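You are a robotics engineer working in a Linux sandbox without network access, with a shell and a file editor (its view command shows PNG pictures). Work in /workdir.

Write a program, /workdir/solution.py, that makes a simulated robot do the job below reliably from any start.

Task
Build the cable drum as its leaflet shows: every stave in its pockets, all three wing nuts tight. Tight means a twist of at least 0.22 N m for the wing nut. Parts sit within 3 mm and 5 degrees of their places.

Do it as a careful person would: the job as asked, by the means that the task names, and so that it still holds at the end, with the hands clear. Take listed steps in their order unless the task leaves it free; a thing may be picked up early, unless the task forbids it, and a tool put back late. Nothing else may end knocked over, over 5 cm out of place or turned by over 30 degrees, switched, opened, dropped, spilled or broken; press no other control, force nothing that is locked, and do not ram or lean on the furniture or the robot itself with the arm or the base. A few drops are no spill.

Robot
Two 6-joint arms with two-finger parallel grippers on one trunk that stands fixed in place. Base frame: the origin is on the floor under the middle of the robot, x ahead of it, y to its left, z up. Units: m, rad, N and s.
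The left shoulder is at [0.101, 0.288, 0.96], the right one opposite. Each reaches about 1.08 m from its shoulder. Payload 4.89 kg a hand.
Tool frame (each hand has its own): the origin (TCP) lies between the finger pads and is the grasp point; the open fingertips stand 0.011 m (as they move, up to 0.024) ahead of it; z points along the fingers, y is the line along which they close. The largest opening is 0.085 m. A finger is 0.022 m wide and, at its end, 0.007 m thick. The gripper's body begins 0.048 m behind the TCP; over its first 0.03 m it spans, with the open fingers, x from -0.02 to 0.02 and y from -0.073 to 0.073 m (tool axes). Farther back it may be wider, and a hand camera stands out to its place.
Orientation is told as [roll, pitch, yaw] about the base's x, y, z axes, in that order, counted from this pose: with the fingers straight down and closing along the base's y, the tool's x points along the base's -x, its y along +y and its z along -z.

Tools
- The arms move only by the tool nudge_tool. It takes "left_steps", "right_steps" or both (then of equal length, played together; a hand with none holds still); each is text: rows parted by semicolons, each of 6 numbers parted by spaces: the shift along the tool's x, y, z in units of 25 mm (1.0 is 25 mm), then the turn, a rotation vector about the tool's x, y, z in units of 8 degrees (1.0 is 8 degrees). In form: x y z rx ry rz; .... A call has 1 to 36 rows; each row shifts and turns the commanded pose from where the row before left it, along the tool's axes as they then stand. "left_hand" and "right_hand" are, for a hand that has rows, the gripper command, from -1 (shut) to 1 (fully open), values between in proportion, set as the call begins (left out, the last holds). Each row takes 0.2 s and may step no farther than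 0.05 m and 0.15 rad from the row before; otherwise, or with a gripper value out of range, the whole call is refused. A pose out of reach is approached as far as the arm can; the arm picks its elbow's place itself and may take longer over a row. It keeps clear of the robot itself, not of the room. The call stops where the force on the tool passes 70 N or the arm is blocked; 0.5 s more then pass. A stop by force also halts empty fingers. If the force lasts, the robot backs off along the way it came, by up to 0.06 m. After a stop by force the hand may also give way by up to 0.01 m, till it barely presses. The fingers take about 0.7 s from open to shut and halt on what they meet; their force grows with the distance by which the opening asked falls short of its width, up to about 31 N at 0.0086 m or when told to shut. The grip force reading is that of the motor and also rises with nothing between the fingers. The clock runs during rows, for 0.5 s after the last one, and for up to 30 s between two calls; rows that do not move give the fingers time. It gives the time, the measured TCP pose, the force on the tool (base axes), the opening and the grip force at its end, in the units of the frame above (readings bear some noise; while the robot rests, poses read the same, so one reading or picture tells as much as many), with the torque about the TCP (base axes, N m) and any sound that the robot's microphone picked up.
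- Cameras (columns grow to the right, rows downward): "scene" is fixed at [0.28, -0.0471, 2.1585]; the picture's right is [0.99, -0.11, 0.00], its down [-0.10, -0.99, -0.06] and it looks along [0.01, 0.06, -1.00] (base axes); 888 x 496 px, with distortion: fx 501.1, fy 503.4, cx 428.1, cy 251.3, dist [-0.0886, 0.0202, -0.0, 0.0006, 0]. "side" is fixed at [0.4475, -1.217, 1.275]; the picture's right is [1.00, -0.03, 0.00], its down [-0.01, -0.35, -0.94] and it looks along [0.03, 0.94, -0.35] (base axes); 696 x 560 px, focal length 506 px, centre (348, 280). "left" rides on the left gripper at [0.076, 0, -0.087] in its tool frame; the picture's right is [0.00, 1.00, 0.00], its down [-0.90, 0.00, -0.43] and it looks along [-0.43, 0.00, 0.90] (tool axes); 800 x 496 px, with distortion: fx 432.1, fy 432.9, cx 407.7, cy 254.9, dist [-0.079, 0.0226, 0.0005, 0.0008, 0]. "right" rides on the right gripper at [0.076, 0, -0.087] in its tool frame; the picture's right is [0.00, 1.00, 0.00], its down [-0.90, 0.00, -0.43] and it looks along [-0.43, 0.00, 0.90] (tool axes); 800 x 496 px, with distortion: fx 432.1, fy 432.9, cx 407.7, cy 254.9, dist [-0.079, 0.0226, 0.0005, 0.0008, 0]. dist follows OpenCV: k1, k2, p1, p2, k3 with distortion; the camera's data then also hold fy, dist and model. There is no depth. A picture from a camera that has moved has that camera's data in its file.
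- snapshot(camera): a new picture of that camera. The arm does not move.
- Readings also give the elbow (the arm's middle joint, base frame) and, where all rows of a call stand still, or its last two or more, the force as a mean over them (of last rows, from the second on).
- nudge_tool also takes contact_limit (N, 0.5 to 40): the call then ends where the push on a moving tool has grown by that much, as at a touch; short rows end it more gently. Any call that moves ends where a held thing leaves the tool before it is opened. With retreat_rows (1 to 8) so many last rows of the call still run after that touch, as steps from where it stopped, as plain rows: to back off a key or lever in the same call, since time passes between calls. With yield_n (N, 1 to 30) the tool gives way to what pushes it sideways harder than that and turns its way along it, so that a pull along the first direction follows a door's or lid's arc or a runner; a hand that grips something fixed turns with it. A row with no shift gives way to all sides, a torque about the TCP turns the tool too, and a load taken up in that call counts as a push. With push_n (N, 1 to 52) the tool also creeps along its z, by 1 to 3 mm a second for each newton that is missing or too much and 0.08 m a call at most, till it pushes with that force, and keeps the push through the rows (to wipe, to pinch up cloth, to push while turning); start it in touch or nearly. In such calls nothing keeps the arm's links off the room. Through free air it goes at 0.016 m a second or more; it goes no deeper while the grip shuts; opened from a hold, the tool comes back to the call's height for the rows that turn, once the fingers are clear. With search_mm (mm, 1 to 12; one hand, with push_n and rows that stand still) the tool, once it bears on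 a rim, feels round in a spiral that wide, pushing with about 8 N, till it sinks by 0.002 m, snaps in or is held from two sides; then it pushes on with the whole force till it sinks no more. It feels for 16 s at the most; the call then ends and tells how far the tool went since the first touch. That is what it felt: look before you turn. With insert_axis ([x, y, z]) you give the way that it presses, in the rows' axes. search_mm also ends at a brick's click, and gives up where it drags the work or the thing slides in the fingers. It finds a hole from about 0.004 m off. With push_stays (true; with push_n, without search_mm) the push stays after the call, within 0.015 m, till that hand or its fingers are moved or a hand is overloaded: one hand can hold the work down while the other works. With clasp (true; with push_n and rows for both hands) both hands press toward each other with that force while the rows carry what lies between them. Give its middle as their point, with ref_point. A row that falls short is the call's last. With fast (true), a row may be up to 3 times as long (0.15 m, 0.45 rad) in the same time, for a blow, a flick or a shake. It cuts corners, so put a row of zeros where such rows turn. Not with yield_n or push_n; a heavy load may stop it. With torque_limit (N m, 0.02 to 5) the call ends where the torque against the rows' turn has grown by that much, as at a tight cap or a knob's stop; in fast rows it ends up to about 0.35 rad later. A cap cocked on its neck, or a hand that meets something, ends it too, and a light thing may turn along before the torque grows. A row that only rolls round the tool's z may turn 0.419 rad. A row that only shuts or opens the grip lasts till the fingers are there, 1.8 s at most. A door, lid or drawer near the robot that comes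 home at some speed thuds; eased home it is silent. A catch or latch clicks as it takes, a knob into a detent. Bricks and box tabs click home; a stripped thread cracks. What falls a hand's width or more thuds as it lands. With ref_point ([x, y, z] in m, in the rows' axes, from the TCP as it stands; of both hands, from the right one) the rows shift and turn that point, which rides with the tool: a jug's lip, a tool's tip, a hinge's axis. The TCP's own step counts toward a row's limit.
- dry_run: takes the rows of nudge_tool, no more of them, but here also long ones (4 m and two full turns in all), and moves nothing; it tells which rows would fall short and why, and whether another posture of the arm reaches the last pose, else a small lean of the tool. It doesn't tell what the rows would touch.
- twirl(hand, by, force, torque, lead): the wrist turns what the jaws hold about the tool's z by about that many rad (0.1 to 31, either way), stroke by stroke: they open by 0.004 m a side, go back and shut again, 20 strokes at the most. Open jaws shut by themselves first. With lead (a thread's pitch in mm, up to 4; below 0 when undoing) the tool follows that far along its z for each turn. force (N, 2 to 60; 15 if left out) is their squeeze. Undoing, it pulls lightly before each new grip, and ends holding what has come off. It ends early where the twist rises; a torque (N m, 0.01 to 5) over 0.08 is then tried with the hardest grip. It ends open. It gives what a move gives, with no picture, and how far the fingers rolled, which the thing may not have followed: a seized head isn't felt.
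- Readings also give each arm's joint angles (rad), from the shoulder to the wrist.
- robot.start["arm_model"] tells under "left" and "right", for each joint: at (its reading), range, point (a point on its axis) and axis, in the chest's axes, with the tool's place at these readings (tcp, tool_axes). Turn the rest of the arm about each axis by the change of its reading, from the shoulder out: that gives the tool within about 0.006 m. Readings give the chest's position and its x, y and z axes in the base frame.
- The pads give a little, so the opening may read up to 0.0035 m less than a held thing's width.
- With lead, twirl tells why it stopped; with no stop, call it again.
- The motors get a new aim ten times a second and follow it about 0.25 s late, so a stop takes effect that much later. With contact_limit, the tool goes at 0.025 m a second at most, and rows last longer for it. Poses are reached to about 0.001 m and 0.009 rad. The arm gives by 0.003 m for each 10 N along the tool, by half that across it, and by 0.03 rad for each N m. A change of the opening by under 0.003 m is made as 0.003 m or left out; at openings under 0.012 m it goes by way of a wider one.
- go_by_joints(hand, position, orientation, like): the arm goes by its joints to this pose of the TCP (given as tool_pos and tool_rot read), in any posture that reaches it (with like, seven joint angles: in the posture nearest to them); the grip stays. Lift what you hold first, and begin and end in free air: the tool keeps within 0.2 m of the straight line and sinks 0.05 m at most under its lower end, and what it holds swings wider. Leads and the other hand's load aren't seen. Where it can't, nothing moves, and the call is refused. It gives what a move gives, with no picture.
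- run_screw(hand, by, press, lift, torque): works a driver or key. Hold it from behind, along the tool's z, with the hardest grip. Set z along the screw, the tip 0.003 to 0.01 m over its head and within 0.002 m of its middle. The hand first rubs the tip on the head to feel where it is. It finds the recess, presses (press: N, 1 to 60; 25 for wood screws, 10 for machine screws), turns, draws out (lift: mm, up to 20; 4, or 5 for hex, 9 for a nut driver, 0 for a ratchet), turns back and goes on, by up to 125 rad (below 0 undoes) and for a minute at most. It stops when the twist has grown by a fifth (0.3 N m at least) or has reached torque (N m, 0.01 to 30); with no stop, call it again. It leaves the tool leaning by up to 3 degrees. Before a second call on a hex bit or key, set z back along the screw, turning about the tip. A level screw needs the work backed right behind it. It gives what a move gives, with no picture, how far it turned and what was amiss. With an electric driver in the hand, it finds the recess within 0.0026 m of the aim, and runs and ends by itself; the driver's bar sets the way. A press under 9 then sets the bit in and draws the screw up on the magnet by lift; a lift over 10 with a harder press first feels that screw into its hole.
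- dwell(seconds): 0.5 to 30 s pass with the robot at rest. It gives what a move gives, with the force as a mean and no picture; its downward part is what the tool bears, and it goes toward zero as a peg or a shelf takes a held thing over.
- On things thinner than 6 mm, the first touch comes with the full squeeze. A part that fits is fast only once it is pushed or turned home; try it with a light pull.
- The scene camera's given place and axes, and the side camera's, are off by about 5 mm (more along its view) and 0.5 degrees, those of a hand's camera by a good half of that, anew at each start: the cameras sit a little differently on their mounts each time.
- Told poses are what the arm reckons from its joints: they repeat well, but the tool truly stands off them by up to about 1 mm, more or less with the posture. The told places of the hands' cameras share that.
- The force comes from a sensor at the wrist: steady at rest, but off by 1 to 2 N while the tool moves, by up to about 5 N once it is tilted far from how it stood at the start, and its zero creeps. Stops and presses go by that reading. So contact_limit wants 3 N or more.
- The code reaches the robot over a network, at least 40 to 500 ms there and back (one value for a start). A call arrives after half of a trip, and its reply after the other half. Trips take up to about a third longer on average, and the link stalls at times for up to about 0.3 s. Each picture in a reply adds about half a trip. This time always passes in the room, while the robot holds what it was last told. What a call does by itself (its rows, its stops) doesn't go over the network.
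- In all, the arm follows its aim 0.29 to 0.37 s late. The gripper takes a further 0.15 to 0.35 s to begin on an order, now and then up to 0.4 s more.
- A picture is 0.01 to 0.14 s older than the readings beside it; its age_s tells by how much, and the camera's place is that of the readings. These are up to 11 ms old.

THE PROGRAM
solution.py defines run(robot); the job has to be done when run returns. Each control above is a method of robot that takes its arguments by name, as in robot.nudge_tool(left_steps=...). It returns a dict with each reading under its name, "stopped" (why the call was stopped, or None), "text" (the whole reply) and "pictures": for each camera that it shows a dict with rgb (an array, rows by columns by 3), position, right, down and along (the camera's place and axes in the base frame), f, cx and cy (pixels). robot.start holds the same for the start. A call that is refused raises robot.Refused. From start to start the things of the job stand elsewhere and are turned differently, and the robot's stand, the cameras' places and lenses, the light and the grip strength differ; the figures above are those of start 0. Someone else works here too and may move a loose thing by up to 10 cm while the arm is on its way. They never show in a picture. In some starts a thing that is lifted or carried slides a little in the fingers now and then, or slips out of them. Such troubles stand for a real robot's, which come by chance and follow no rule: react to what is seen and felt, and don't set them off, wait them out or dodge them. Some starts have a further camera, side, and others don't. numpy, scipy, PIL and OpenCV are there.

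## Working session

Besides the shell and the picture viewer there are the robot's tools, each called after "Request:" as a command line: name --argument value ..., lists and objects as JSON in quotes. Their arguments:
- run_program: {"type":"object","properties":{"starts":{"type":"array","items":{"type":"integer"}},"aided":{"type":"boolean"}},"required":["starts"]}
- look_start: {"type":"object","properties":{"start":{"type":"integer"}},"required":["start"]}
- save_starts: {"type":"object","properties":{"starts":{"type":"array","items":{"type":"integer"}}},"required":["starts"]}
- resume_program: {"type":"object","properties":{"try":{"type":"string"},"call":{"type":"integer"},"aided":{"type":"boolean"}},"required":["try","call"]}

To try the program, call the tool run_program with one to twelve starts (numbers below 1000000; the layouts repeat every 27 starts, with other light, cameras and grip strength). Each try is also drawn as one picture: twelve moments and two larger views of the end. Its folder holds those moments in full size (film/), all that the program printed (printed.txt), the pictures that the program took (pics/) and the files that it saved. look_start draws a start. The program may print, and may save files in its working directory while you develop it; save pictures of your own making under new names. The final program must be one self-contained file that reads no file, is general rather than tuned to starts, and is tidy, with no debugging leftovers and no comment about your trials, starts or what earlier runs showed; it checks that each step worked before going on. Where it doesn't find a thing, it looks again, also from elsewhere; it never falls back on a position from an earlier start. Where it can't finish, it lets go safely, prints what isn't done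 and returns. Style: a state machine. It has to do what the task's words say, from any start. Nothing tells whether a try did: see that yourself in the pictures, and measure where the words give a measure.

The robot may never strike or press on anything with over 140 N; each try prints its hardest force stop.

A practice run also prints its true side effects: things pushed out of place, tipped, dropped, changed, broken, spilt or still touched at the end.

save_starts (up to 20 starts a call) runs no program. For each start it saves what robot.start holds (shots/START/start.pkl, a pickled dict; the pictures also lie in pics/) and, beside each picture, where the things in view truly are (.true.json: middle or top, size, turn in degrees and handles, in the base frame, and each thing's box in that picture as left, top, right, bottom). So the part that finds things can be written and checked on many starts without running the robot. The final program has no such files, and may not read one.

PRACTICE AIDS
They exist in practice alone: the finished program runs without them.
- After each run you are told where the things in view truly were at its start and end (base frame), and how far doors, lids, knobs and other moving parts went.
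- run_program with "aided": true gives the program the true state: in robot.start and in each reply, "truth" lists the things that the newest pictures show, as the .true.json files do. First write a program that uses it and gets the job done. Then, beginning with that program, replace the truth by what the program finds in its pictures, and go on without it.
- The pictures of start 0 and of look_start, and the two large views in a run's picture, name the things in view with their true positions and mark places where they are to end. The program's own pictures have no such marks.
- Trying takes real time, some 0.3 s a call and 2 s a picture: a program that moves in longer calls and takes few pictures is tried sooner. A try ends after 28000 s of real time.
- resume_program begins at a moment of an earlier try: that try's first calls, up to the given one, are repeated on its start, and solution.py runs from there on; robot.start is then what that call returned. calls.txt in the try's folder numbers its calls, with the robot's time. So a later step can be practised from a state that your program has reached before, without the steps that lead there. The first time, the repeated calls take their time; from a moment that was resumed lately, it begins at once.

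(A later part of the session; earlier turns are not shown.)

```bash
cd /workdir; cat src/g_job.py
```

```text
# ---------------------------------------------------------------- the job
class State(Enum):
    SURVEY = auto()
    CHOOSE = auto()
    STAGE = auto()
    MOVE_BASE = auto()
    SET_STAVE = auto()
    SET_COVER = auto()
    SET_WASHER = auto()
    START_NUT = auto()
    TIGHTEN_NUT = auto()
    INSPECT = auto()
    RECOVER = auto()
    FINISH = auto()
    END = auto()


PARK = {side: Pose(flip @ (0.48, -0.42, 1.06), DOWN) for side, flip in MIRROR.items()}
# Where the hands look from: x, y, z, then heading and tilt in degrees. The rounds take turns.
ROUNDS = [{"right": [(0.68, -0.14, 1.08, 0, 0), (0.8, -0.2, 1.08, 0, 8), (0.68, -0.4, 1.08, 0, 0)],
           "left": [(0.68, 0.4, 1.08, 0, 0), (0.86, 0.36, 1.08, 0, 8), (0.82, 0.12, 1.08, 0, 15), (0.68, 0.12, 1.08, 0, 0)]},
          {"right": [(0.74, -0.46, 1.06, 20, 5), (0.86, -0.3, 1.06, 20, 15), (0.8, -0.06, 1.06, 10, 18), (0.64, -0.24, 1.06, 0, 0)],
           "left": [(0.74, 0.46, 1.06, -20, 5), (0.92, 0.3, 1.06, 0, 22), (0.76, 0.02, 1.06, -10, 10), (0.62, 0.24, 1.06, 0, 0)]}]
TIGHT = 0.3                     # N m; the task asks for 0.22
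MOST_TROUBLES, MOST_STEPS = 14, 220


class Job:
    def __init__(self, robot):
        readings = dict(robot.start)
        self.robot = robot
        self.arms = {side: Arm(robot, side, readings) for side in MIRROR}
        self.bench = Bench()
        self.transfer = None
        self.surveys = self.troubles = self.steps = 0
        self.done = False

    def step(self, state):
        self.steps += 1
        try:
            return getattr(self, state.name.lower())()
        except (Trouble, self.robot.Refused) as trouble:
            print(f"{state.name}: {trouble}")
            self.troubles += 1
            if state is State.FINISH:
                return State.END
            return State.RECOVER if self.troubles <= MOST_TROUBLES else State.FINISH

    # ------------------------------------------------------------ shared actions
    def travel(self, arm, goal, opening=None):
        hang = arm.pose.p[2] - Part(arm.load.part.kind, arm.carried).corners[:, 2].min() if arm.load else 0
        arm.travel(goal, PARK[arm.side].p[2] if self.bench.z is None else self.bench.height_for(hang), opening)

    def park(self, arm):
        if apart(arm.pose.p, PARK[arm.side].p) > 0.06:
            self.travel(arm, PARK[arm.side])

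    def use(self, side):
        """This arm, with the other one out of its way."""
        for arm in self.arms.values():
            if arm.side != side:
                self.park(arm)
        return self.arms[side]

    def take(self, transfer):
        """Look at the part from just above, close on it and lift it clear."""
        side, part, grasp, _ = transfer
        arm = self.use(side)
        self.travel(arm, hover(side, grasp.tool), grasp.opening)
        before, part.pose = Part(part.kind, part.pose), self.bench.refit(part, arm.look())
        turn = Rotation.from_matrix(part.pose.R @ before.pose.R.T).as_rotvec()[2]
        tool = Pose(part.middle, rz(turn)) @ grasp.tool.moved(-before.middle)
        arm.lower(tool)
        arm.grip(0)
        if not arm.holds(grasp.width):
            raise Trouble(f"the fingers missed the {part.kind}")
        held = tool.inv() @ part.pose
        held.p[::2] = (arm.pose.inv() @ part.pose).p[::2]
        arm.load = Load(part, held, grasp.width, part.pose)
        if part in self.bench.loose:
            self.bench.loose.remove(part)
        arm.rise()
        return arm

    def feel_round(self, arm, goal, entry, force, spacing):
        """Lower the load toward its place again and again, keeping near where it sank most; yields how high it stops."""
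        shifts, best, lowest = [ORIGIN, *ring(6) * spacing, *ring(12) * 2 * spacing], ORIGIN, np.inf
        for _ in range(14):
            shift = shifts.pop(np.argmin(apart(shifts, best) + 0.1 * apart(shifts, ORIGIN)))
            height = arm.touch_down(goal.moved(shift), entry, force)
            yield height
            if height < lowest - 0.0006:
                best, lowest = shift, height

    def seat(self, arm, goal, entry, force, spacing):
        if not any(height < 0.0035 for height in self.feel_round(arm, goal, entry, force, spacing)):
            raise Trouble(f"the {arm.load.part.kind} does not go into its place")

    def set_down(self, arm, goal):
        """Put the load on the bench or into the rack."""
        part = arm.load.part
        self.travel(arm, hover(arm.side, arm.aim(goal)))
        arm.check_load(arm.look())
        arm.move(drawn_in(arm.side, arm.aim(goal).raised(0.012)), step=0.015)
        arm.feel(arm.aim(goal).raised(-0.003), 5)
        if arm.carried.p[2] > goal.p[2] + 0.005:
            raise Trouble(f"something is in the way of the {part.kind}")
        part.pose = Pose([*arm.carried.p[:2], goal.p[2]], goal.R)
        if part is not self.bench.cover:
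            self.bench.loose.append(part)
        arm.move(arm.pose.raised(0.0005))
        arm.let_go()

    def feel_bench(self):
        """Touch the mat with the fingertips to learn its height."""
        side = sides_by_distance(self.bench.rack.middle)[0]
        terrain = Terrain(self.bench)
        for spot in terrain.spots(side, self.bench.base.middle, 0.01):
            tool = Pose(spot + EZ * fingertip(0.02), DOWN)
            if terrain.admits(side, tool, 0.02, MARGINS[0]):
                arm = self.use(side)
                self.travel(arm, tool.raised(0.02), 0.02)
                touched = arm.feel(tool.raised(-0.01), 4, 0.002)
                z = arm.pose.p[2] - fingertip(arm.reading("width"))
                arm.move(hover(side, arm.pose))
                if touched and abs(z - spot[2]) < 0.006:
                    self.bench.z, self.bench.z_felt = z, True
                    return
        raise Trouble("the bench top could not be felt")

    # ------------------------------------------------------------ states
    def survey(self):
        vantages, views = ROUNDS[self.surveys % len(ROUNDS)], []
        self.surveys += 1
        for side in vantages:
            arm, shots = self.use(side), []
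            for x, y, z, yaw, tilt in vantages[side]:
                self.travel(arm, drawn_in(side, Pose((x, y, z), facing(deg(yaw), deg(tilt)))), OPEN)
                shots.append(arm.shoot())
            if arm.mount is None:
                arm.calibrate([shot[0] for shot in shots])
            views += map(arm.view, shots)
        self.bench.update(views)
        if not self.bench.z_felt:
            self.feel_bench()
            self.bench.update(views)
        return State.CHOOSE

    def choose(self):
        """The next step in the leaflet's order."""
        bench = self.bench
        if self.steps > MOST_STEPS:
            return State.FINISH
        if not bench.filled:
            site = building_site(bench)
            if self.plan_clearing(bench.base.middle if site is None else site):
                return State.STAGE
            if site is not None:
                return State.MOVE_BASE
        if len(bench.filled) < len(POCKETS):
            return self.fetch("stave", State.SET_STAVE)
        if not bench.covered:
            self.transfer = plan_pick(bench, [bench.cover], self.arms)
            if self.transfer is None:
                raise Trouble("no hand can get at the top flange")
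            return State.SET_COVER
        if len(bench.washered) < len(BOLTS):
            return self.fetch("washer", State.SET_WASHER)
        if bench.nutted - bench.tight:
            return State.TIGHTEN_NUT
        if len(bench.nutted) < len(BOLTS):
            return self.fetch("nut", State.START_NUT)
        return State.INSPECT

    def plan_clearing(self, site):
        """Plan to move a small part out of the base's way, or from where the drum would shut it in."""
        track_of_base = np.linspace(self.bench.base.middle, site, 12)
        reserved = [cylinder(FLANGE_R, 0, COVER_H, site)] + [cylinder(FLANGE_R + 0.01, -FLANGE_T, 0, p) for p in track_of_base]
        for part in sorted(self.bench.spare("washer", "nut"), key=lambda p: apart(p.middle, site)):
            near = apart(part.middle, site) < FLANGE_R + (0.05 if part.kind == "washer" else 0.075)
            if near or apart(track_of_base, part.middle).min() < FLANGE_R + 0.032 < apart(self.bench.base.middle, part.middle) + 0.002:
                self.transfer = plan_staging(self.bench, part, reserved)
                if self.transfer:
                    return True
        return False

    def fetch(self, kind, then):
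        """Plan to pick a part of this kind, or first to bring one to where it can be picked."""
        parts = sorted(self.bench.spare(kind), key=lambda p: distance_from(sides_by_distance(p.middle)[0], p.middle))
        self.transfer = plan_pick(self.bench, parts, self.arms)
        if self.transfer:
            return then
        for part in parts:
            self.transfer = plan_staging(self.bench, part)
            if self.transfer:
                return State.STAGE
        raise Trouble(f"no {kind} is in sight and in reach")

    def stage(self):
        self.set_down(self.take(self.transfer), self.transfer.goal)
        return State.CHOOSE

    def move_base(self):
        """Drag the base by one of its bolts."""
        bench = self.bench
        site = building_site(bench)
        side, bolt, R = plan_drag(bench, site)
        arm = self.use(side)

        def tool_at(base):
            return Pose(base(bolt + EZ * (BOLT_H - 0.022)) - R[:, 2] * 0.002, R)

        self.travel(arm, drawn_in(side, tool_at(bench.base.pose).raised(0.07)), 0.034)
        bench.refit_base([arm.look()])
        arm.lower(tool_at(bench.base.pose))
        arm.grip(0)
        if not arm.holds(2 * BOLT_R):
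            raise Trouble("the fingers missed the bolt")
        path = drag_path(bench.base.pose, bolt, site)
        if arm.play([tool_at(pose).at_height(arm.pose.p[2]) for pose in path[1:] + path[-1:]]) or not arm.holds(2 * BOLT_R):
            raise Trouble("the base flange did not follow")
        arm.grip(0.034)
        arm.move(arm.pose.raised(0.09))
        views = [arm.look()]
        guesses = around(path[-1], (0, 0.021, 0.003), (1, 0.021, 0.003), (5, deg(16), deg(2)))
        bench.base.pose = best_guess(views, BASE, guesses, 0.003, 60)
        bench.refit_base(views)
        return State.CHOOSE

    def set_stave(self):
        """Staves go in side by side round the ring, with the camera on the side that is still open."""
        bench = self.bench
        side = self.transfer.side
        first = min(range(9), key=lambda i: abs(wrap(heading(bench.pocket(i).p - bench.base.middle) + np.pi / 2)))
        index = next((i for i in range(9) if i not in bench.filled and (i - 1) % 9 in bench.filled), first)
        arm = self.take(self.transfer)

        def goal():
            return bench.pocket(index).spun(flip)

        def cost(turn):
            tool = arm.aim(bench.pocket(index).spun(turn))
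            ahead = tool.R[:, 0] @ bench.pocket(index).R[:, 0] > 0
            return (abs(posture(side, tool).roll) > ROLL_LIMIT - 0.1, not ahead)

        flip = min(angles(2), key=cost)
        self.travel(arm, drawn_in(side, arm.aim(goal().at_height(bench.height_for(STAVE_L) - STAVE_L / 2))))
        view = arm.look()
        arm.check_load(view)
        bench.refit_base([view], [Part("stave", arm.carried)])
        arm.move(arm.aim(goal().raised(0.013)), step=0.03)
        self.seat(arm, goal(), 0.013, 8, 0.0015)
        bench.filled.add(index)
        arm.let_go(0.01)
        return State.CHOOSE

    def set_cover(self):
        bench = self.bench
        arm = self.use(self.transfer.side)
        self.travel(arm, Pose(bench.base.middle, DOWN).at_height(bench.height_for()), OPEN)
        bench.refit_bolts([arm.look()])
        self.take(self.transfer)
        goal = min((bench.base.pose.spun(a).raised(COVER_H) for a in angles(3)), key=arm.carried.angle_to)
        entry = BOLT_OUT + FLANGE_T + 0.004
        self.travel(arm, arm.aim(goal.raised(entry + 0.012)))
        arm.check_load(arm.look())
        self.seat(arm, goal, entry, 10, 0.0016)
        arm.let_go(0.016)
        bench.covered = True
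        bench.move_drum(bench.base.pose)
        self.travel(arm, Pose(bench.base.middle + EX * 0.02, DOWN).at_height(bench.height_for()), OPEN)
        bench.refit_drum(arm.look())
        return State.CHOOSE

    def over_bolt(self, arm, index, spins):
        """Hold the load over a bolt in the first of these turns that the wrist allows; gives the load's pose on the top flange."""
        bench = self.bench
        over = BOLT_OUT + 0.03
        spin = next(a for a in spins if reachable(arm.side, arm.aim(bench.on_bolt(index, over).spun(a))))
        self.travel(arm, arm.aim(bench.on_bolt(index, over).spun(spin)))
        view = arm.look()
        arm.check_load(view)
        view = view.behind(solids_of([Part(arm.load.part.kind, arm.carried)]), 1)
        return bench.find_bolt(index, view).spun(spin)

    def set_washer(self):
        """The fingers close along the rim, clear of the bush."""
        bench = self.bench
        index = min(set(range(3)) - bench.washered)
        arm = self.take(self.transfer)
        camera = (arm.load.held.inv().R)[:, 0]
        inward = heading(-BOLTS[index]) - heading(camera)
        goal = self.over_bolt(arm, index, inward + deg([0, 25, -25, 50, -50]))
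        self.seat(arm, goal, BOLT_OUT + 0.003, 5, 0.0015)
        bench.washered.add(index)
        arm.let_go(0.01)
        return State.CHOOSE

    def start_nut(self):
        """Feel for where the nut sinks onto the bolt's tip, and give it its first turn."""
        bench = self.bench
        index = min(set(range(3)) - bench.nutted)
        arm = self.take(self.transfer)
        spins = sorted(angles(48), key=lambda a: abs(posture(arm.side, arm.aim(bench.on_bolt(index).spun(a))).roll + ROLL_LIMIT - 0.2))
        on_tip = self.over_bolt(arm, index, spins).raised(BOLT_OUT)
        astray = arm.touch_down(on_tip.moved(on_tip.R[:, 0] * 0.0035), 0.003, 4)
        if abs(astray) > 0.0025 or not any(height < astray - 0.0016 for height in self.feel_round(arm, on_tip, 0.003, 4, 0.0011)):
            raise Trouble("the nut does not sink onto the bolt")
        nut = Pose(arm.carried.p, on_tip.R).raised(-0.0006)
        turns = np.arange(0, ROLL_LIMIT - 0.15 - arm.roll, 0.135)
        if arm.play([arm.aim(nut.spun(-a).raised(-a * PITCH / (2 * np.pi))) for a in turns], torque_limit=0.15):
            raise Trouble("the nut jams on the bolt")
        bench.nutted.add(index)
        arm.let_go(0.01)
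        return State.CHOOSE

    def tighten_nut(self):
        """Half turns by the wing tips, with the fingertips just over the bush, until the twist is reached."""
        bench = self.bench
        index = min(bench.nutted - bench.tight)
        place = bench.on_bolt(index, BUSH_H + 0.0035 + fingertip(NUT_SPAN))
        arm = self.use(min(MIRROR, key=lambda side: apart(self.arms[side].pose.p, place.p)))
        opening = NUT_SPAN + 0.01
        if apart(arm.pose.p, place.p) > 0.01:
            self.travel(arm, Pose(place.p, DOWN).raised(HOVER), opening)
        nut = bench.find_nut(index, arm.look())
        tools = [Pose([*nut.p[:2], place.p[2]], facing(nut.yaw + np.pi / 2 + a)) for a in angles(2)]
        tool = min(tools, key=lambda t: abs(posture(arm.side, t).roll - (ROLL_LIMIT - 0.15 - 1.5 * np.pi)))
        arm.move(tool.at_height(arm.pose.p[2]))
        arm.lower(tool)
        stroke = ROLL_LIMIT - 0.15 - arm.roll
        for _ in range(18):
            idle = arm.twist
            resisted = arm.turn(stroke, 0, torque_limit=TIGHT - 0.05)
            if not arm.holds(NUT_SPAN):
                raise Trouble("the fingers slipped off the wings")
            while resisted and arm.twist - idle < TIGHT and arm.roll < ROLL_LIMIT - 0.15 and arm.holds(NUT_SPAN):
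                arm.turn(0.15)
            if arm.twist - idle >= TIGHT:
                break
            stroke = ROLL_LIMIT - 0.15 - arm.roll + np.pi
            arm.turn(-np.pi, opening)
            arm.settle(Pose(tool.p, facing(arm.pose.yaw + np.pi)), 0.0006)
        else:
            raise Trouble("the nut does not get tight")
        arm.let_go(0.01)
        if bench.find_nut(index, arm.look()).p[2] > bench.on_bolt(index, WASHER_T).p[2] + 0.003:
            raise Trouble("the nut is tight before it is down")
        bench.tight.add(index)
        return State.CHOOSE

    def inspect(self):
        self.done = True
        return State.FINISH

    def recover(self):
        """Put back what a hand still holds, get clear and look at everything anew."""
        for arm in self.arms.values():
            if arm.load and arm.holds(arm.load.width):
                arm.rise()
                self.set_down(arm, arm.load.origin)
            elif self.bench.z and arm.pose.p[2] < self.bench.height_for() - 0.01:
                arm.let_go()
            arm.load = None
        return State.SURVEY

    def finish(self):
        for arm in self.arms.values():
            self.park(arm)
        bench = self.bench
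        print("The drum is built." if self.done else
              f"Not done: {9 - len(bench.filled)} staves, {1 - bench.covered} top flange, {3 - len(bench.washered)} washers "
              f"and {3 - len(bench.nutted)} nuts are not in place; {3 - len(bench.tight)} nuts are not tight.")
        return State.END


def run(robot):
    job, state = Job(robot), State.SURVEY
    while state is not State.END:
        state = job.step(state)
```

```bash
cd /workdir; cat dev/harness.py dev/off.py dev/cfg.py dev/build.py dev/calls.py dev/around.py dev/fake.py; ls runs shots
```

```text
# ======== development harness
import pickle as _pk, os as _os, time as _time, json as _json, sys as _sys, traceback as _tb
np.set_printoptions(precision=4, suppress=True, linewidth=200)
def show(p): return (p.p*1000).round(1),np.degrees(Rotation.from_matrix(p.R).as_euler('xyz')).round(1)
class Logged:
    def __init__(s, robot):
        s._r=robot; s.start=robot.start; s.n=0; s.last=robot.start; s.Refused=robot.Refused; s.pics=0
        s.f=open('log.pkl','wb'); _pk.dump(('start',{},{k:v for k,v in robot.start.items() if k!='pictures'}),s.f); s.f.flush()
    def __getattr__(s, name):
        def f(**k):
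            r=getattr(s._r,name)(**k); s.n+=1
            q=dict(r); q['pictures']={c:{a:b for a,b in p.items() if a!='rgb'} for c,p in (r.get('pictures') or {}).items()}
            _pk.dump((name,k,q),s.f); s.f.flush(); s.last=r
            return r
        return f
def tell(a,tag=''):
    r=a.readings;h=a.side
    print(tag,(a.pose.p*1000).round(1),r[h+'_tool_rot'],'F',r[h+'_contact_force'],'T',r[h+'_wrist_torque'],'w',r[h+'_width'],r[h+'_finger_force'],'t',r['clock'],str(r['stopped'])[:60])
_DBG=None
def dbg(*a): print(*a,file=_DBG or _sys.stdout,flush=True)
def _plain(x):
    if isinstance(x,Pose): return ('#pose',x.p,x.R)
    if isinstance(x,Part): return ('#part',x.kind,_plain(x.pose))
    if isinstance(x,list): return [_plain(v) for v in x]
    return x
def _unplain(x):
    if isinstance(x,tuple) and x[0]=='#pose': return Pose(x[1],x[2])
    if isinstance(x,tuple) and x[0]=='#part': return Part(x[1],_unplain(x[2]))
    if isinstance(x,list): return [_unplain(v) for v in x]
    return x
def save_job(job,state,name):
    import gzip
    d=dict(state=state.name,bench={k:_plain(v) for k,v in job.bench.__dict__.items()},arms={h:(_plain(a.mount),a.balance) for h,a in job.arms.items()},
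           readings={k:v for k,v in job.arms['left'].readings.items() if k!='pictures'},job={k:v for k,v in job.__dict__.items() if isinstance(v,(int,bool))})
    _pk.dump(d,gzip.open(name,'wb',1))
def load_job(job,name):
    import gzip
    d=_pk.load(gzip.open(name,'rb'))
    job.bench.__dict__.update({k:_unplain(v) for k,v in d['bench'].items()});job.__dict__.update(d['job'])
    for h,(m,b) in d['arms'].items(): job.arms[h].mount,job.arms[h].balance=_unplain(m),b
    job.arms['left'].readings.update(d['readings'])
    return State[d['state']]
def _wrap(owner,name,after):
    f=getattr(owner,name) if owner else globals()[name]
    def g(*a,**k):
        r=f(*a,**k);after(r,*a,**k);return r
    if owner: setattr(owner,name,g)
    else: globals()[name]=g
def instrument(robot):
    n=lambda:f'[{robot.n}]'
    _wrap(None,'track',lambda r,views,shape,pose,*a,**k:dbg('    ',n(),'track',_sys._getframe(2).f_code.co_name,'d',((r.pose.p-pose.p)*1000).round(1),'ang %.1f'%np.degrees(r.pose.angle_to(pose)),'sup %.2f'%r.support,r.count))
    _wrap(Arm,'check_load',lambda r,a,v:dbg('    ',n(),'held',*show(a.load.held)))
    _wrap(Arm,'feel',lambda r,a,g,*x:dbg('    ',n(),'feel',r,'off',((a.pose.p-g.p)*1000).round(1),'F',a.reading('contact_force'),'w',a.reading('width'),'load',(a.carried.p*1000).round(1) if a.load else ''))
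    _wrap(Arm,'turn',lambda r,a,ang,op=None,**k:dbg('    ',n(),'turn %.2f'%ang,r,'roll %.2f twist %.2f'%(a.roll,a.twist),'F',a.reading('contact_force'),'w',a.reading('width'),(a.pose.p*1000).round(1)) if ang>0 else None)
    _wrap(Bench,'move_drum',lambda r,b,p:dbg('    ',n(),'drum',*show(b.base.pose)))
    _wrap(Bench,'refit',lambda r,b,p,v:dbg('    ',n(),'refit',p.kind,'moved',((r.p-p.pose.p)*1000).round(1),'to',*show(r)))
    _wrap(Bench,'find_nut',lambda r,b,i,v:dbg('    ',n(),'nut on bolt',((r.p-b.on_bolt(i,WASHER_T).p)*1000).round(1),show(r)[1]))
    _wrap(Bench,'find_bolt',lambda r,b,i,v:dbg('    ',n(),'tip',((r.p-b.on_bolt(i).p)*1000).round(1)))
    _wrap(Bench,'update',lambda r,b,v:dbg('    ',n(),'z %.1f'%(b.z*1000),*[f"\n        {p.kind} {show(Pose(p.middle,p.pose.R))}" for p in b.parts() if p.kind!='stave' or not p.upright],'\n        staves',len(b.spare('stave')),b.filled))
def run(robot):
    global _DBG
    _DBG=open('debug.txt','w')
    robot=Logged(robot);instrument(robot)
    job,state=Job(robot),State.SURVEY
    if robot.start.get('clock',1)>0.5: state=load_job(job,'/workdir/runs/'+RESUME[min(RESUME,key=lambda t:abs(t-robot.start['clock']))])
    t0=_time.time()
    while state is not State.END and not STOP(job,state):
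        if state in(State.CHOOSE,State.SURVEY): save_job(job,state,f'state_{robot.n}.gz')
        else:
            t=job.transfer
            dbg(f'[{robot.n}]',state.name,'t',job.arms['left'].readings['clock'],'real %d'%(_time.time()-t0),*((t.side,t.part.kind,show(t.part.pose)[0],'grasp',*show(t.grasp.tool),*(('goal',*show(t.goal)) if t.goal else ())) if t and state.name in('STAGE','SET_STAVE','SET_COVER','SET_WASHER','START_NUT') else ()))
        k=job.troubles
        import io,contextlib
        o=io.StringIO()
        try:
            with contextlib.redirect_stdout(o): state=job.step(state)
        except Exception:
            dbg(_tb.format_exc());print(_tb.format_exc()[-900:]);break
        if o.getvalue(): dbg('!!',f'[{robot.n}]',o.getvalue().strip());print(f'[{robot.n}]',o.getvalue().strip()[:200])
    print('t',job.arms['left'].readings['clock'],'real %d'%(_time.time()-t0))
import pickle,glob,json,time,sys,os
for _f in sorted(glob.glob('/workdir/src/*.py')): exec(compile(open(_f).read(),_f,'exec'))
np.set_printoptions(precision=4,suppress=True,linewidth=200)
def toolpose(l,h): return Pose(l[h+'_tool_pos'],Rotation.from_euler('xyz',l[h+'_tool_rot']).as_matrix()@DOWN)
_M={}
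def startinfo(s,h):
    if (s,h) not in _M:
        d=pickle.load(open(f'/workdir/shots/{s}/start.pkl','rb'));_M[s,h]=find_mount([d['pictures'][h]]),find_balance([d['pictures'][h]])
    return _M[s,h]
def old(f,h,s=0):
    d=pickle.load(open('/workdir/runs/'+f+'.pkl','rb'));m,c=startinfo(s,h);v=View(d['pic'],toolpose(d['last'],h),m,d['last'][h+'_width'],c);v.width=d['last'][h+'_width'];return v
def show(p): return (p.p*1000).round(2),np.degrees(Rotation.from_matrix(p.R).as_euler('xyz')).round(2)
def overlay(v,items,crop=None,sc=2,ch=None,label=None):
    im=np.clip(v.rgb,0,255).astype(np.uint8)[:,:,::-1].copy();im=(255*(im/255.)**0.75).astype(np.uint8)
    if ch: x=v.images[ch];im=np.dstack([np.clip(x*255 if ch.startswith('is_') else x*2.5+100,0,255).astype(np.uint8)]*3)
    im[v.shown==0,2]=np.minimum(im[v.shown==0,2].astype(int)+25,255)
    im=cv2.resize(im,None,fx=sc,fy=sc,interpolation=cv2.INTER_CUBIC if sc>=1 else cv2.INTER_AREA)
    for shape,pose in items:
        e=shape.edges(v,pose)
        if len(e):
          for q in v.project(pose(e[:,0])): cv2.circle(im,tuple(np.round(((q+.5)*sc-.5)*8).astype(int)),8,(255,0,255),-1,shift=3)
    if crop is not None: x0,y0,x1,y1=[max(0,int(c*sc)) for c in crop];im=im[y0:y1,x0:x1].copy()
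    if label is not None: cv2.putText(im,str(label),(3,14),0,0.5,(0,255,255),1)
    return im
def grid(ims,cols,name='a'):
    H=max(i.shape[0] for i in ims);W=max(i.shape[1] for i in ims)
    ims=[cv2.copyMakeBorder(i,0,H-i.shape[0],0,W-i.shape[1],0) for i in ims]
    while len(ims)%cols:ims.append(ims[0]*0)
    cv2.imwrite(f'/workdir/v/{name}.png',np.vstack([np.hstack(ims[k:k+cols]) for k in range(0,len(ims),cols)]))
def readlog(run):
    out=[];f=open(f'/workdir/runs/{run}/log.pkl','rb')
    while True:
        try: out.append(pickle.load(f))
        except Exception: return out
def shots_of(run):
    log=readlog(run);rd=dict(log[0][2]);files=sorted(glob.glob(f'/workdir/runs/{run}/pics/*.png'),key=lambda f:int(os.path.basename(f).split('_')[0]))
    files=[f for f in files if not os.path.basename(f).startswith('000')];out=[]
    for i,(n,a,r) in enumerate(log[1:]):
        if n=='snapshot':
            if len(out)>=len(files):break
            h=a['camera'];out.append(dict(side=h,pic=dict(r['pictures'][h]),file=files[len(out)],tool=toolpose(rd,h),width=rd[h+'_width'],call=i+1,clock=rd['clock'],truth=r.get('truth')))
        elif n!='note': rd.update(r)
    return out
def pic_of(s): s['pic']['rgb']=cv2.imread(s['file'])[:,:,::-1];return s['pic']
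def cal_of(run,S):
    f=f'/workdir/runs/{run}/cal.pkl'
    if os.path.exists(f): return {h:(Pose(*m),b) for h,(m,b) in pickle.load(open(f,'rb')).items()}
    c={}
    for h in('left','right'):
        ps=[pic_of(s) for s in [s for s in S if s['side']==h and s['width']>0.084][:3]]
        c[h]=(find_mount(ps),find_balance(ps)) if ps else startinfo(int(run.split('start')[1]),h)
    pickle.dump({h:((m.p,m.R),b) for h,(m,b) in c.items()},open(f,'wb'));return c
def views_of(run,which=None):
    S=shots_of(run);c=cal_of(run,S);vs=[]
    for k,s in enumerate(S):
        if which is not None and not(which(s) if callable(which) else s['call'] in which):continue
        v=View(pic_of(s),s['tool'],c[s['side']][0],s['width'],c[s['side']][1]);v.__dict__.update({k:s[k] for k in('side','tool','width','call','clock','truth')});vs.append(v)
    return vs
def truth_of(s):
    T={}
    for f in glob.glob(f'/workdir/shots/{s%27}/pics/*.true.json'):
        d=json.load(open(f));d=d if isinstance(d,list) else d.get('things',d)
        for t in d: T[t['name'],tuple(t['centre'])]=t
    return list(T.values())
RESUME={}
def STOP(job,state): return job.troubles>5
import sys,glob
s=''.join(open(f).read() for f in sorted(glob.glob('/workdir/src/*.py')))
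if len(sys.argv)>1:
    s+=open('/workdir/dev/harness.py').read()
    for f in sys.argv[1:]: s+='\n'+open(f).read()
open('/workdir/solution.py','w').write(s)
compile(s,'solution.py','exec');print(len(s.splitlines()),'lines')
import sys,pickle,numpy as np
def readlog(run):
    out=[];f=open(f'/workdir/runs/{run}/log.pkl','rb')
    while True:
        try: out.append(pickle.load(f))
        except Exception: return out
L=readlog(sys.argv[1]);rng=[]
for a in sys.argv[2:]:
    if a=='-t':continue
    p=a.split('-');rng+=range(int(p[0]),int(p[-1])+1)
for i in rng:
    if i>=len(L):break
    n,k,r=L[i]
    if n=='snapshot': print(i,'snap',k['camera']);continue
    h='left' if 'left_steps' in k or k.get('hand')=='left' else 'right'
    rows=k.get(h+'_steps','').count(';')+1
    print(i,h[0],f'r{rows}',{a.replace(h+'_',''):round(b,2) if isinstance(b,float) else b for a,b in k.items() if 'steps' not in a},'t',r['clock'],(np.array(r[h+'_tool_pos'])*1000).round(1).tolist(),np.degrees(r[h+'_tool_rot']).round(1).tolist(),'F',r[h+'_contact_force'],'T',r[h+'_wrist_torque'],'w',r[h+'_width'],r[h+'_finger_force'],r['stopped'] or '',r.get('sound') or r.get('sounds') or '')
    if '-t' in sys.argv: print(r['text'])
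import sys,re
run,pat,n=sys.argv[1],sys.argv[2],int(sys.argv[3]);head=int(sys.argv[4]) if len(sys.argv)>4 else n
L=[l.rstrip() for l in open(f'/workdir/runs/{run}/debug.txt') if not l.startswith('        ')]
for i,l in enumerate(L):
    if l.startswith('!!') and re.search(pat,l):
        j=max(k for k in range(i) if L[k].startswith('['));seg=L[j:i+1]
        if len(seg)>n: seg=seg[:head]+['   ...']+seg[len(seg)-(n-head):] if n>head else seg[:head]+seg[-1:]
        print('\n'.join(re.sub(r'\s+',' ',s)[:150] for s in seg))
exec(open('/workdir/dev/off.py').read())
import gzip,traceback
_h=open('/workdir/dev/harness.py').read();exec(_h[_h.index('def _plain'):_h.index('def save_job')])
def surveyed(s,fresh=False):
    f=f'/workdir/runs/009_start{s}/bench.gz';b=Bench()
    if fresh or not os.path.exists(f):
        b.update(views_of(f'009_start{s}'));pickle.dump({k:_plain(v) for k,v in b.__dict__.items()},gzip.open(f,'wb',1))
    b.__dict__.update({k:_unplain(v) for k,v in pickle.load(gzip.open(f,'rb')).items()});b.z_felt=True
    return b
class Fake:
    class Refused(Exception):pass
    def __init__(s):
        s.start={};s.t=0;s.P={};s.job=None;s.warn={};s.state=None
        for h in MIRROR:s.set(h,Pose(MIRROR[h]@(0.53,-0.4,1.05),DOWN));s.start[h+'_width']=OPEN;s.start[h+'_wrist_torque']=np.zeros(3)
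    def set(s,h,p):
        s.P[h]=p;s.start[h+'_tool_pos']=p.p;s.start[h+'_tool_rot']=Rotation.from_matrix(p.R@DOWN).as_euler('xyz')
    def nudge_tool(s,**k):
        h='left' if 'left_steps' in k else 'right';p=s.P[h];rows=np.array([[float(x) for x in r.split()] for r in k[h+'_steps'].split(';')])
        if h+'_hand' in k:
            w=(k[h+'_hand']+1)/2*OPEN;s.start[h+'_width']=w if w>0 else (s.job.transfer.grasp.width if s.state.name in('STAGE','SET_STAVE','SET_COVER','SET_WASHER','START_NUT') else 0.038 if s.state.name=='TIGHTEN_NUT' else 0.008);s.t+=0.7
        T=s.terrain
        for r in rows:
            d,a=r[:3]*0.025,r[3:]*deg(8)
            assert np.linalg.norm(d)<=0.05 and (np.linalg.norm(a)<=0.15 or np.abs(r[:5]).max()<1e-9 and abs(a[2])<0.419),r
            p=p@Pose(d,rot(a));q=posture(h,p)
            if q.stretch>0.814 or abs(q.roll)>3.0 or not 0.4<q.bend<2.75 or not -1.3<q.pitch<1.0: s.warn[s.job.steps,s.state.name,'reach']=np.round(q[:4],3)
            if T and not T.clears(h,p.raised(0.004),s.start[h+'_width'],0.0015): s.warn[s.job.steps,s.state.name,'hit']=p.p.round(3)
        s.t+=0.2*len(rows)+0.8;s.set(h,p);s.start['stopped']=None;s.start['clock']=s.t
        return s.start
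Arm.look=lambda a:None
Arm.check_load=lambda a,v:None
def _feel(a,goal,force,step=0.003):
    if step==0.005: a.play(a.line(a.pose,goal,step));return False
    if step==0.002:
        a.n=getattr(a,'n',0)+1;goal=goal.raised(0.006 if a.n%2 else 0.0035)
    else: goal=goal.raised(0.0055 if force!=5 or a.load and a.pose.p[2]>0.85 else 0.003)
    a.play(a.line(a.pose,goal,step));return True
Arm.feel=_feel
Bench.refit=lambda b,p,v:p.pose
Bench.refit_base=lambda b,*a:None
Bench.refit_bolts=Bench.refit_drum=lambda b,*a:None
Bench.find_bolt=lambda b,i,v:b.on_bolt(i)
View.behind_=View.behind
class NoView:
    def behind(s,*a):return s
Arm.look=lambda a:NoView()
def _tn(j): j.bench.tight|=j.bench.nutted;j.robot.t+=80;return State.CHOOSE
Job.tighten_nut=_tn
_bg=best_guess
def best_guess(views,shape,guesses,*a): return guesses[len(guesses)//2] if isinstance(views[0],NoView) else _bg(views,shape,guesses,*a)
def play(b,verbose=True):
    r=Fake();j=Job(r);r.job=j;j.bench=b;state=State.CHOOSE;out=[];t0=time.time()
    while state is not State.END:
        r.state=state;t=j.transfer
        r.terrain=None if state in(State.CHOOSE,) else Terrain(b,b.base if state is State.MOVE_BASE else t.part if t else None)
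        if state is State.RECOVER: out.append('FAIL');break
        if state is State.STAGE:
            pl=t.goal@t.part.pose.inv()@t.grasp.tool
            out.append(f"{t.side[0]}:{t.part.kind}({t.part.middle[0]*1000:.0f},{t.part.middle[1]*1000:.0f})t{np.degrees(np.arcsin(-t.grasp.tool.R[2,0])):.0f}>({t.goal.p[0]*1000:.0f},{t.goal.p[1]*1000:.0f})t{np.degrees(np.arcsin(-pl.R[2,0])):.0f}{'U' if t.goal.lean<0.3 else 'L'}")
        elif state is State.MOVE_BASE: out.append('BASE>%s'%(building_site(b)[:2]*1000).round())
        elif state in(State.SET_COVER,State.SET_WASHER,State.START_NUT): out.append(t.side[0]+':'+state.name.split('_')[1])
        state=j.step(state)
    print(' '.join(out),'t %.0f real %.0f'%(r.t,time.time()-t0),r.warn or '')
if __name__=='__main__':
    for s in map(int,sys.argv[1:]):
        b=surveyed(s);print('== start',s,'z',round(b.z,4),'rack',*show(b.rack.pose),[len(b.spare(k)) for k in('stave','washer','nut')],'table',PLAN.xy[b.table].min(0),PLAN.xy[b.table].max(0))
        try: play(b)
        except Exception: traceback.print_exc()
runs:
003_start0
004_start0
005_start0
005_start17
006_start0
007_start0
008_start0
009_start1
009_start10
009_start11
009_start12
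009_start2
009_start3
009_start4
009_start5
009_start6
009_start7
009_start8
009_start9
010_start1
010_start2
010_start6
010_start9
011_start2
012_start10
012_start11
012_start12
012_start3
012_start4
012_start5
012_start7
012_start8

shots:
0
1
10
11
12
13
14
15
16
17
18
19
2
20
21
22
23
24
25
26
27
28
3
4
5
54
6
7
8
9
```

```bash
cd /workdir; for s in 3 4 5 7 8 10 11 12; do echo "== $s"; cat runs/012_start$s/printed.txt | cut -c1-160 | head -20; done; ls runs/012_start3 | head -80 | tr '\n' ' '
```

```text
== 3
[186] SET_COVER: the top flange does not sit on the drum
[203] SURVEY: a flange is not in sight
[343] STAGE: the nut is not where it was
[363] SURVEY: a flange is not in sight
[381] STAGE: the nut is not where it was
[401] SURVEY: a flange is not in sight
t 778.0 real 1295
== 4
[108] SET_STAVE: the stave does not go into its place
[218] SET_STAVE: the stave does not go into its place
[223] RECOVER: something is in the way of the stave
[228] RECOVER: something is in the way of the stave
[233] RECOVER: something is in the way of the stave
[365] SET_COVER: the cover has slipped
t 605.0 real 1006
== 5
[163] SET_STAVE: the stave does not go into its place
[168] RECOVER: something is in the way of the stave
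[173] RECOVER: something is in the way of the stave
[279] SET_WASHER: the washer has slipped
[300] SET_WASHER: the washer has slipped
[320] SURVEY: a flange is not in sight
t 574.8 real 904
== 7
[60] SET_STAVE: the base flange is not where it was
[96] SET_STAVE: the base flange is not where it was
[129] SET_STAVE: the base flange is not where it was
[165] SET_STAVE: the base flange is not where it was
[171] RECOVER: something is in the way of the stave
[203] SET_STAVE: the base flange is not where it was
t 474.9 real 746
== 8
[34] STAGE: the nut is not where it was
[300] SET_WASHER: the bolt is not where it was
[408] START_NUT: the nut jams on the bolt
[434] SURVEY: a flange is not in sight
[505] TIGHTEN_NUT: no nut is seen on the bolt
[523] SURVEY: a flange is not in sight
t 1089.1 real 1838
== 10
[27] MOVE_BASE: the base flange is not where it was
[252] STAGE: the fingers missed the nut
[344] TIGHTEN_NUT: the fingers slipped off the wings
[364] SURVEY: a flange is not in sight
[382] TIGHTEN_NUT: no nut is seen on the bolt
[400] SURVEY: a flange is not in sight
t 820.5 real 1441
== 11
[77] SET_STAVE: the stave has slipped
[249] SET_COVER: the cover does not go into its place
[435] START_NUT: the nut jams on the bolt
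[576] The drum is built.
t 1134.5 real 2144
== 12
[108] SET_STAVE: the stave does not go into its place
[238] SET_STAVE: the stave does not go into its place
[344] SET_STAVE: the stave does not go into its place
[349] RECOVER: something is in the way of the stave
[354] RECOVER: something is in the way of the stave
[359] RECOVER: something is in the way of the stave
t 639.5 real 1004
calls.txt debug.txt film film.png log.pkl pics printed.txt solution.py state_0.gz state_102.gz state_119.gz state_131.gz state_145.gz state_157.gz state_168.gz state_186.gz state_19.gz state_203.gz state_219.gz state_234.gz state_246.gz state_260.gz state_271.gz state_290.gz state_31.gz state_328.gz state_341.gz state_345.gz state_363.gz state_379.gz state_383.gz state_44.gz state_52.gz state_67.gz state_80.gz state_91.gz 
```

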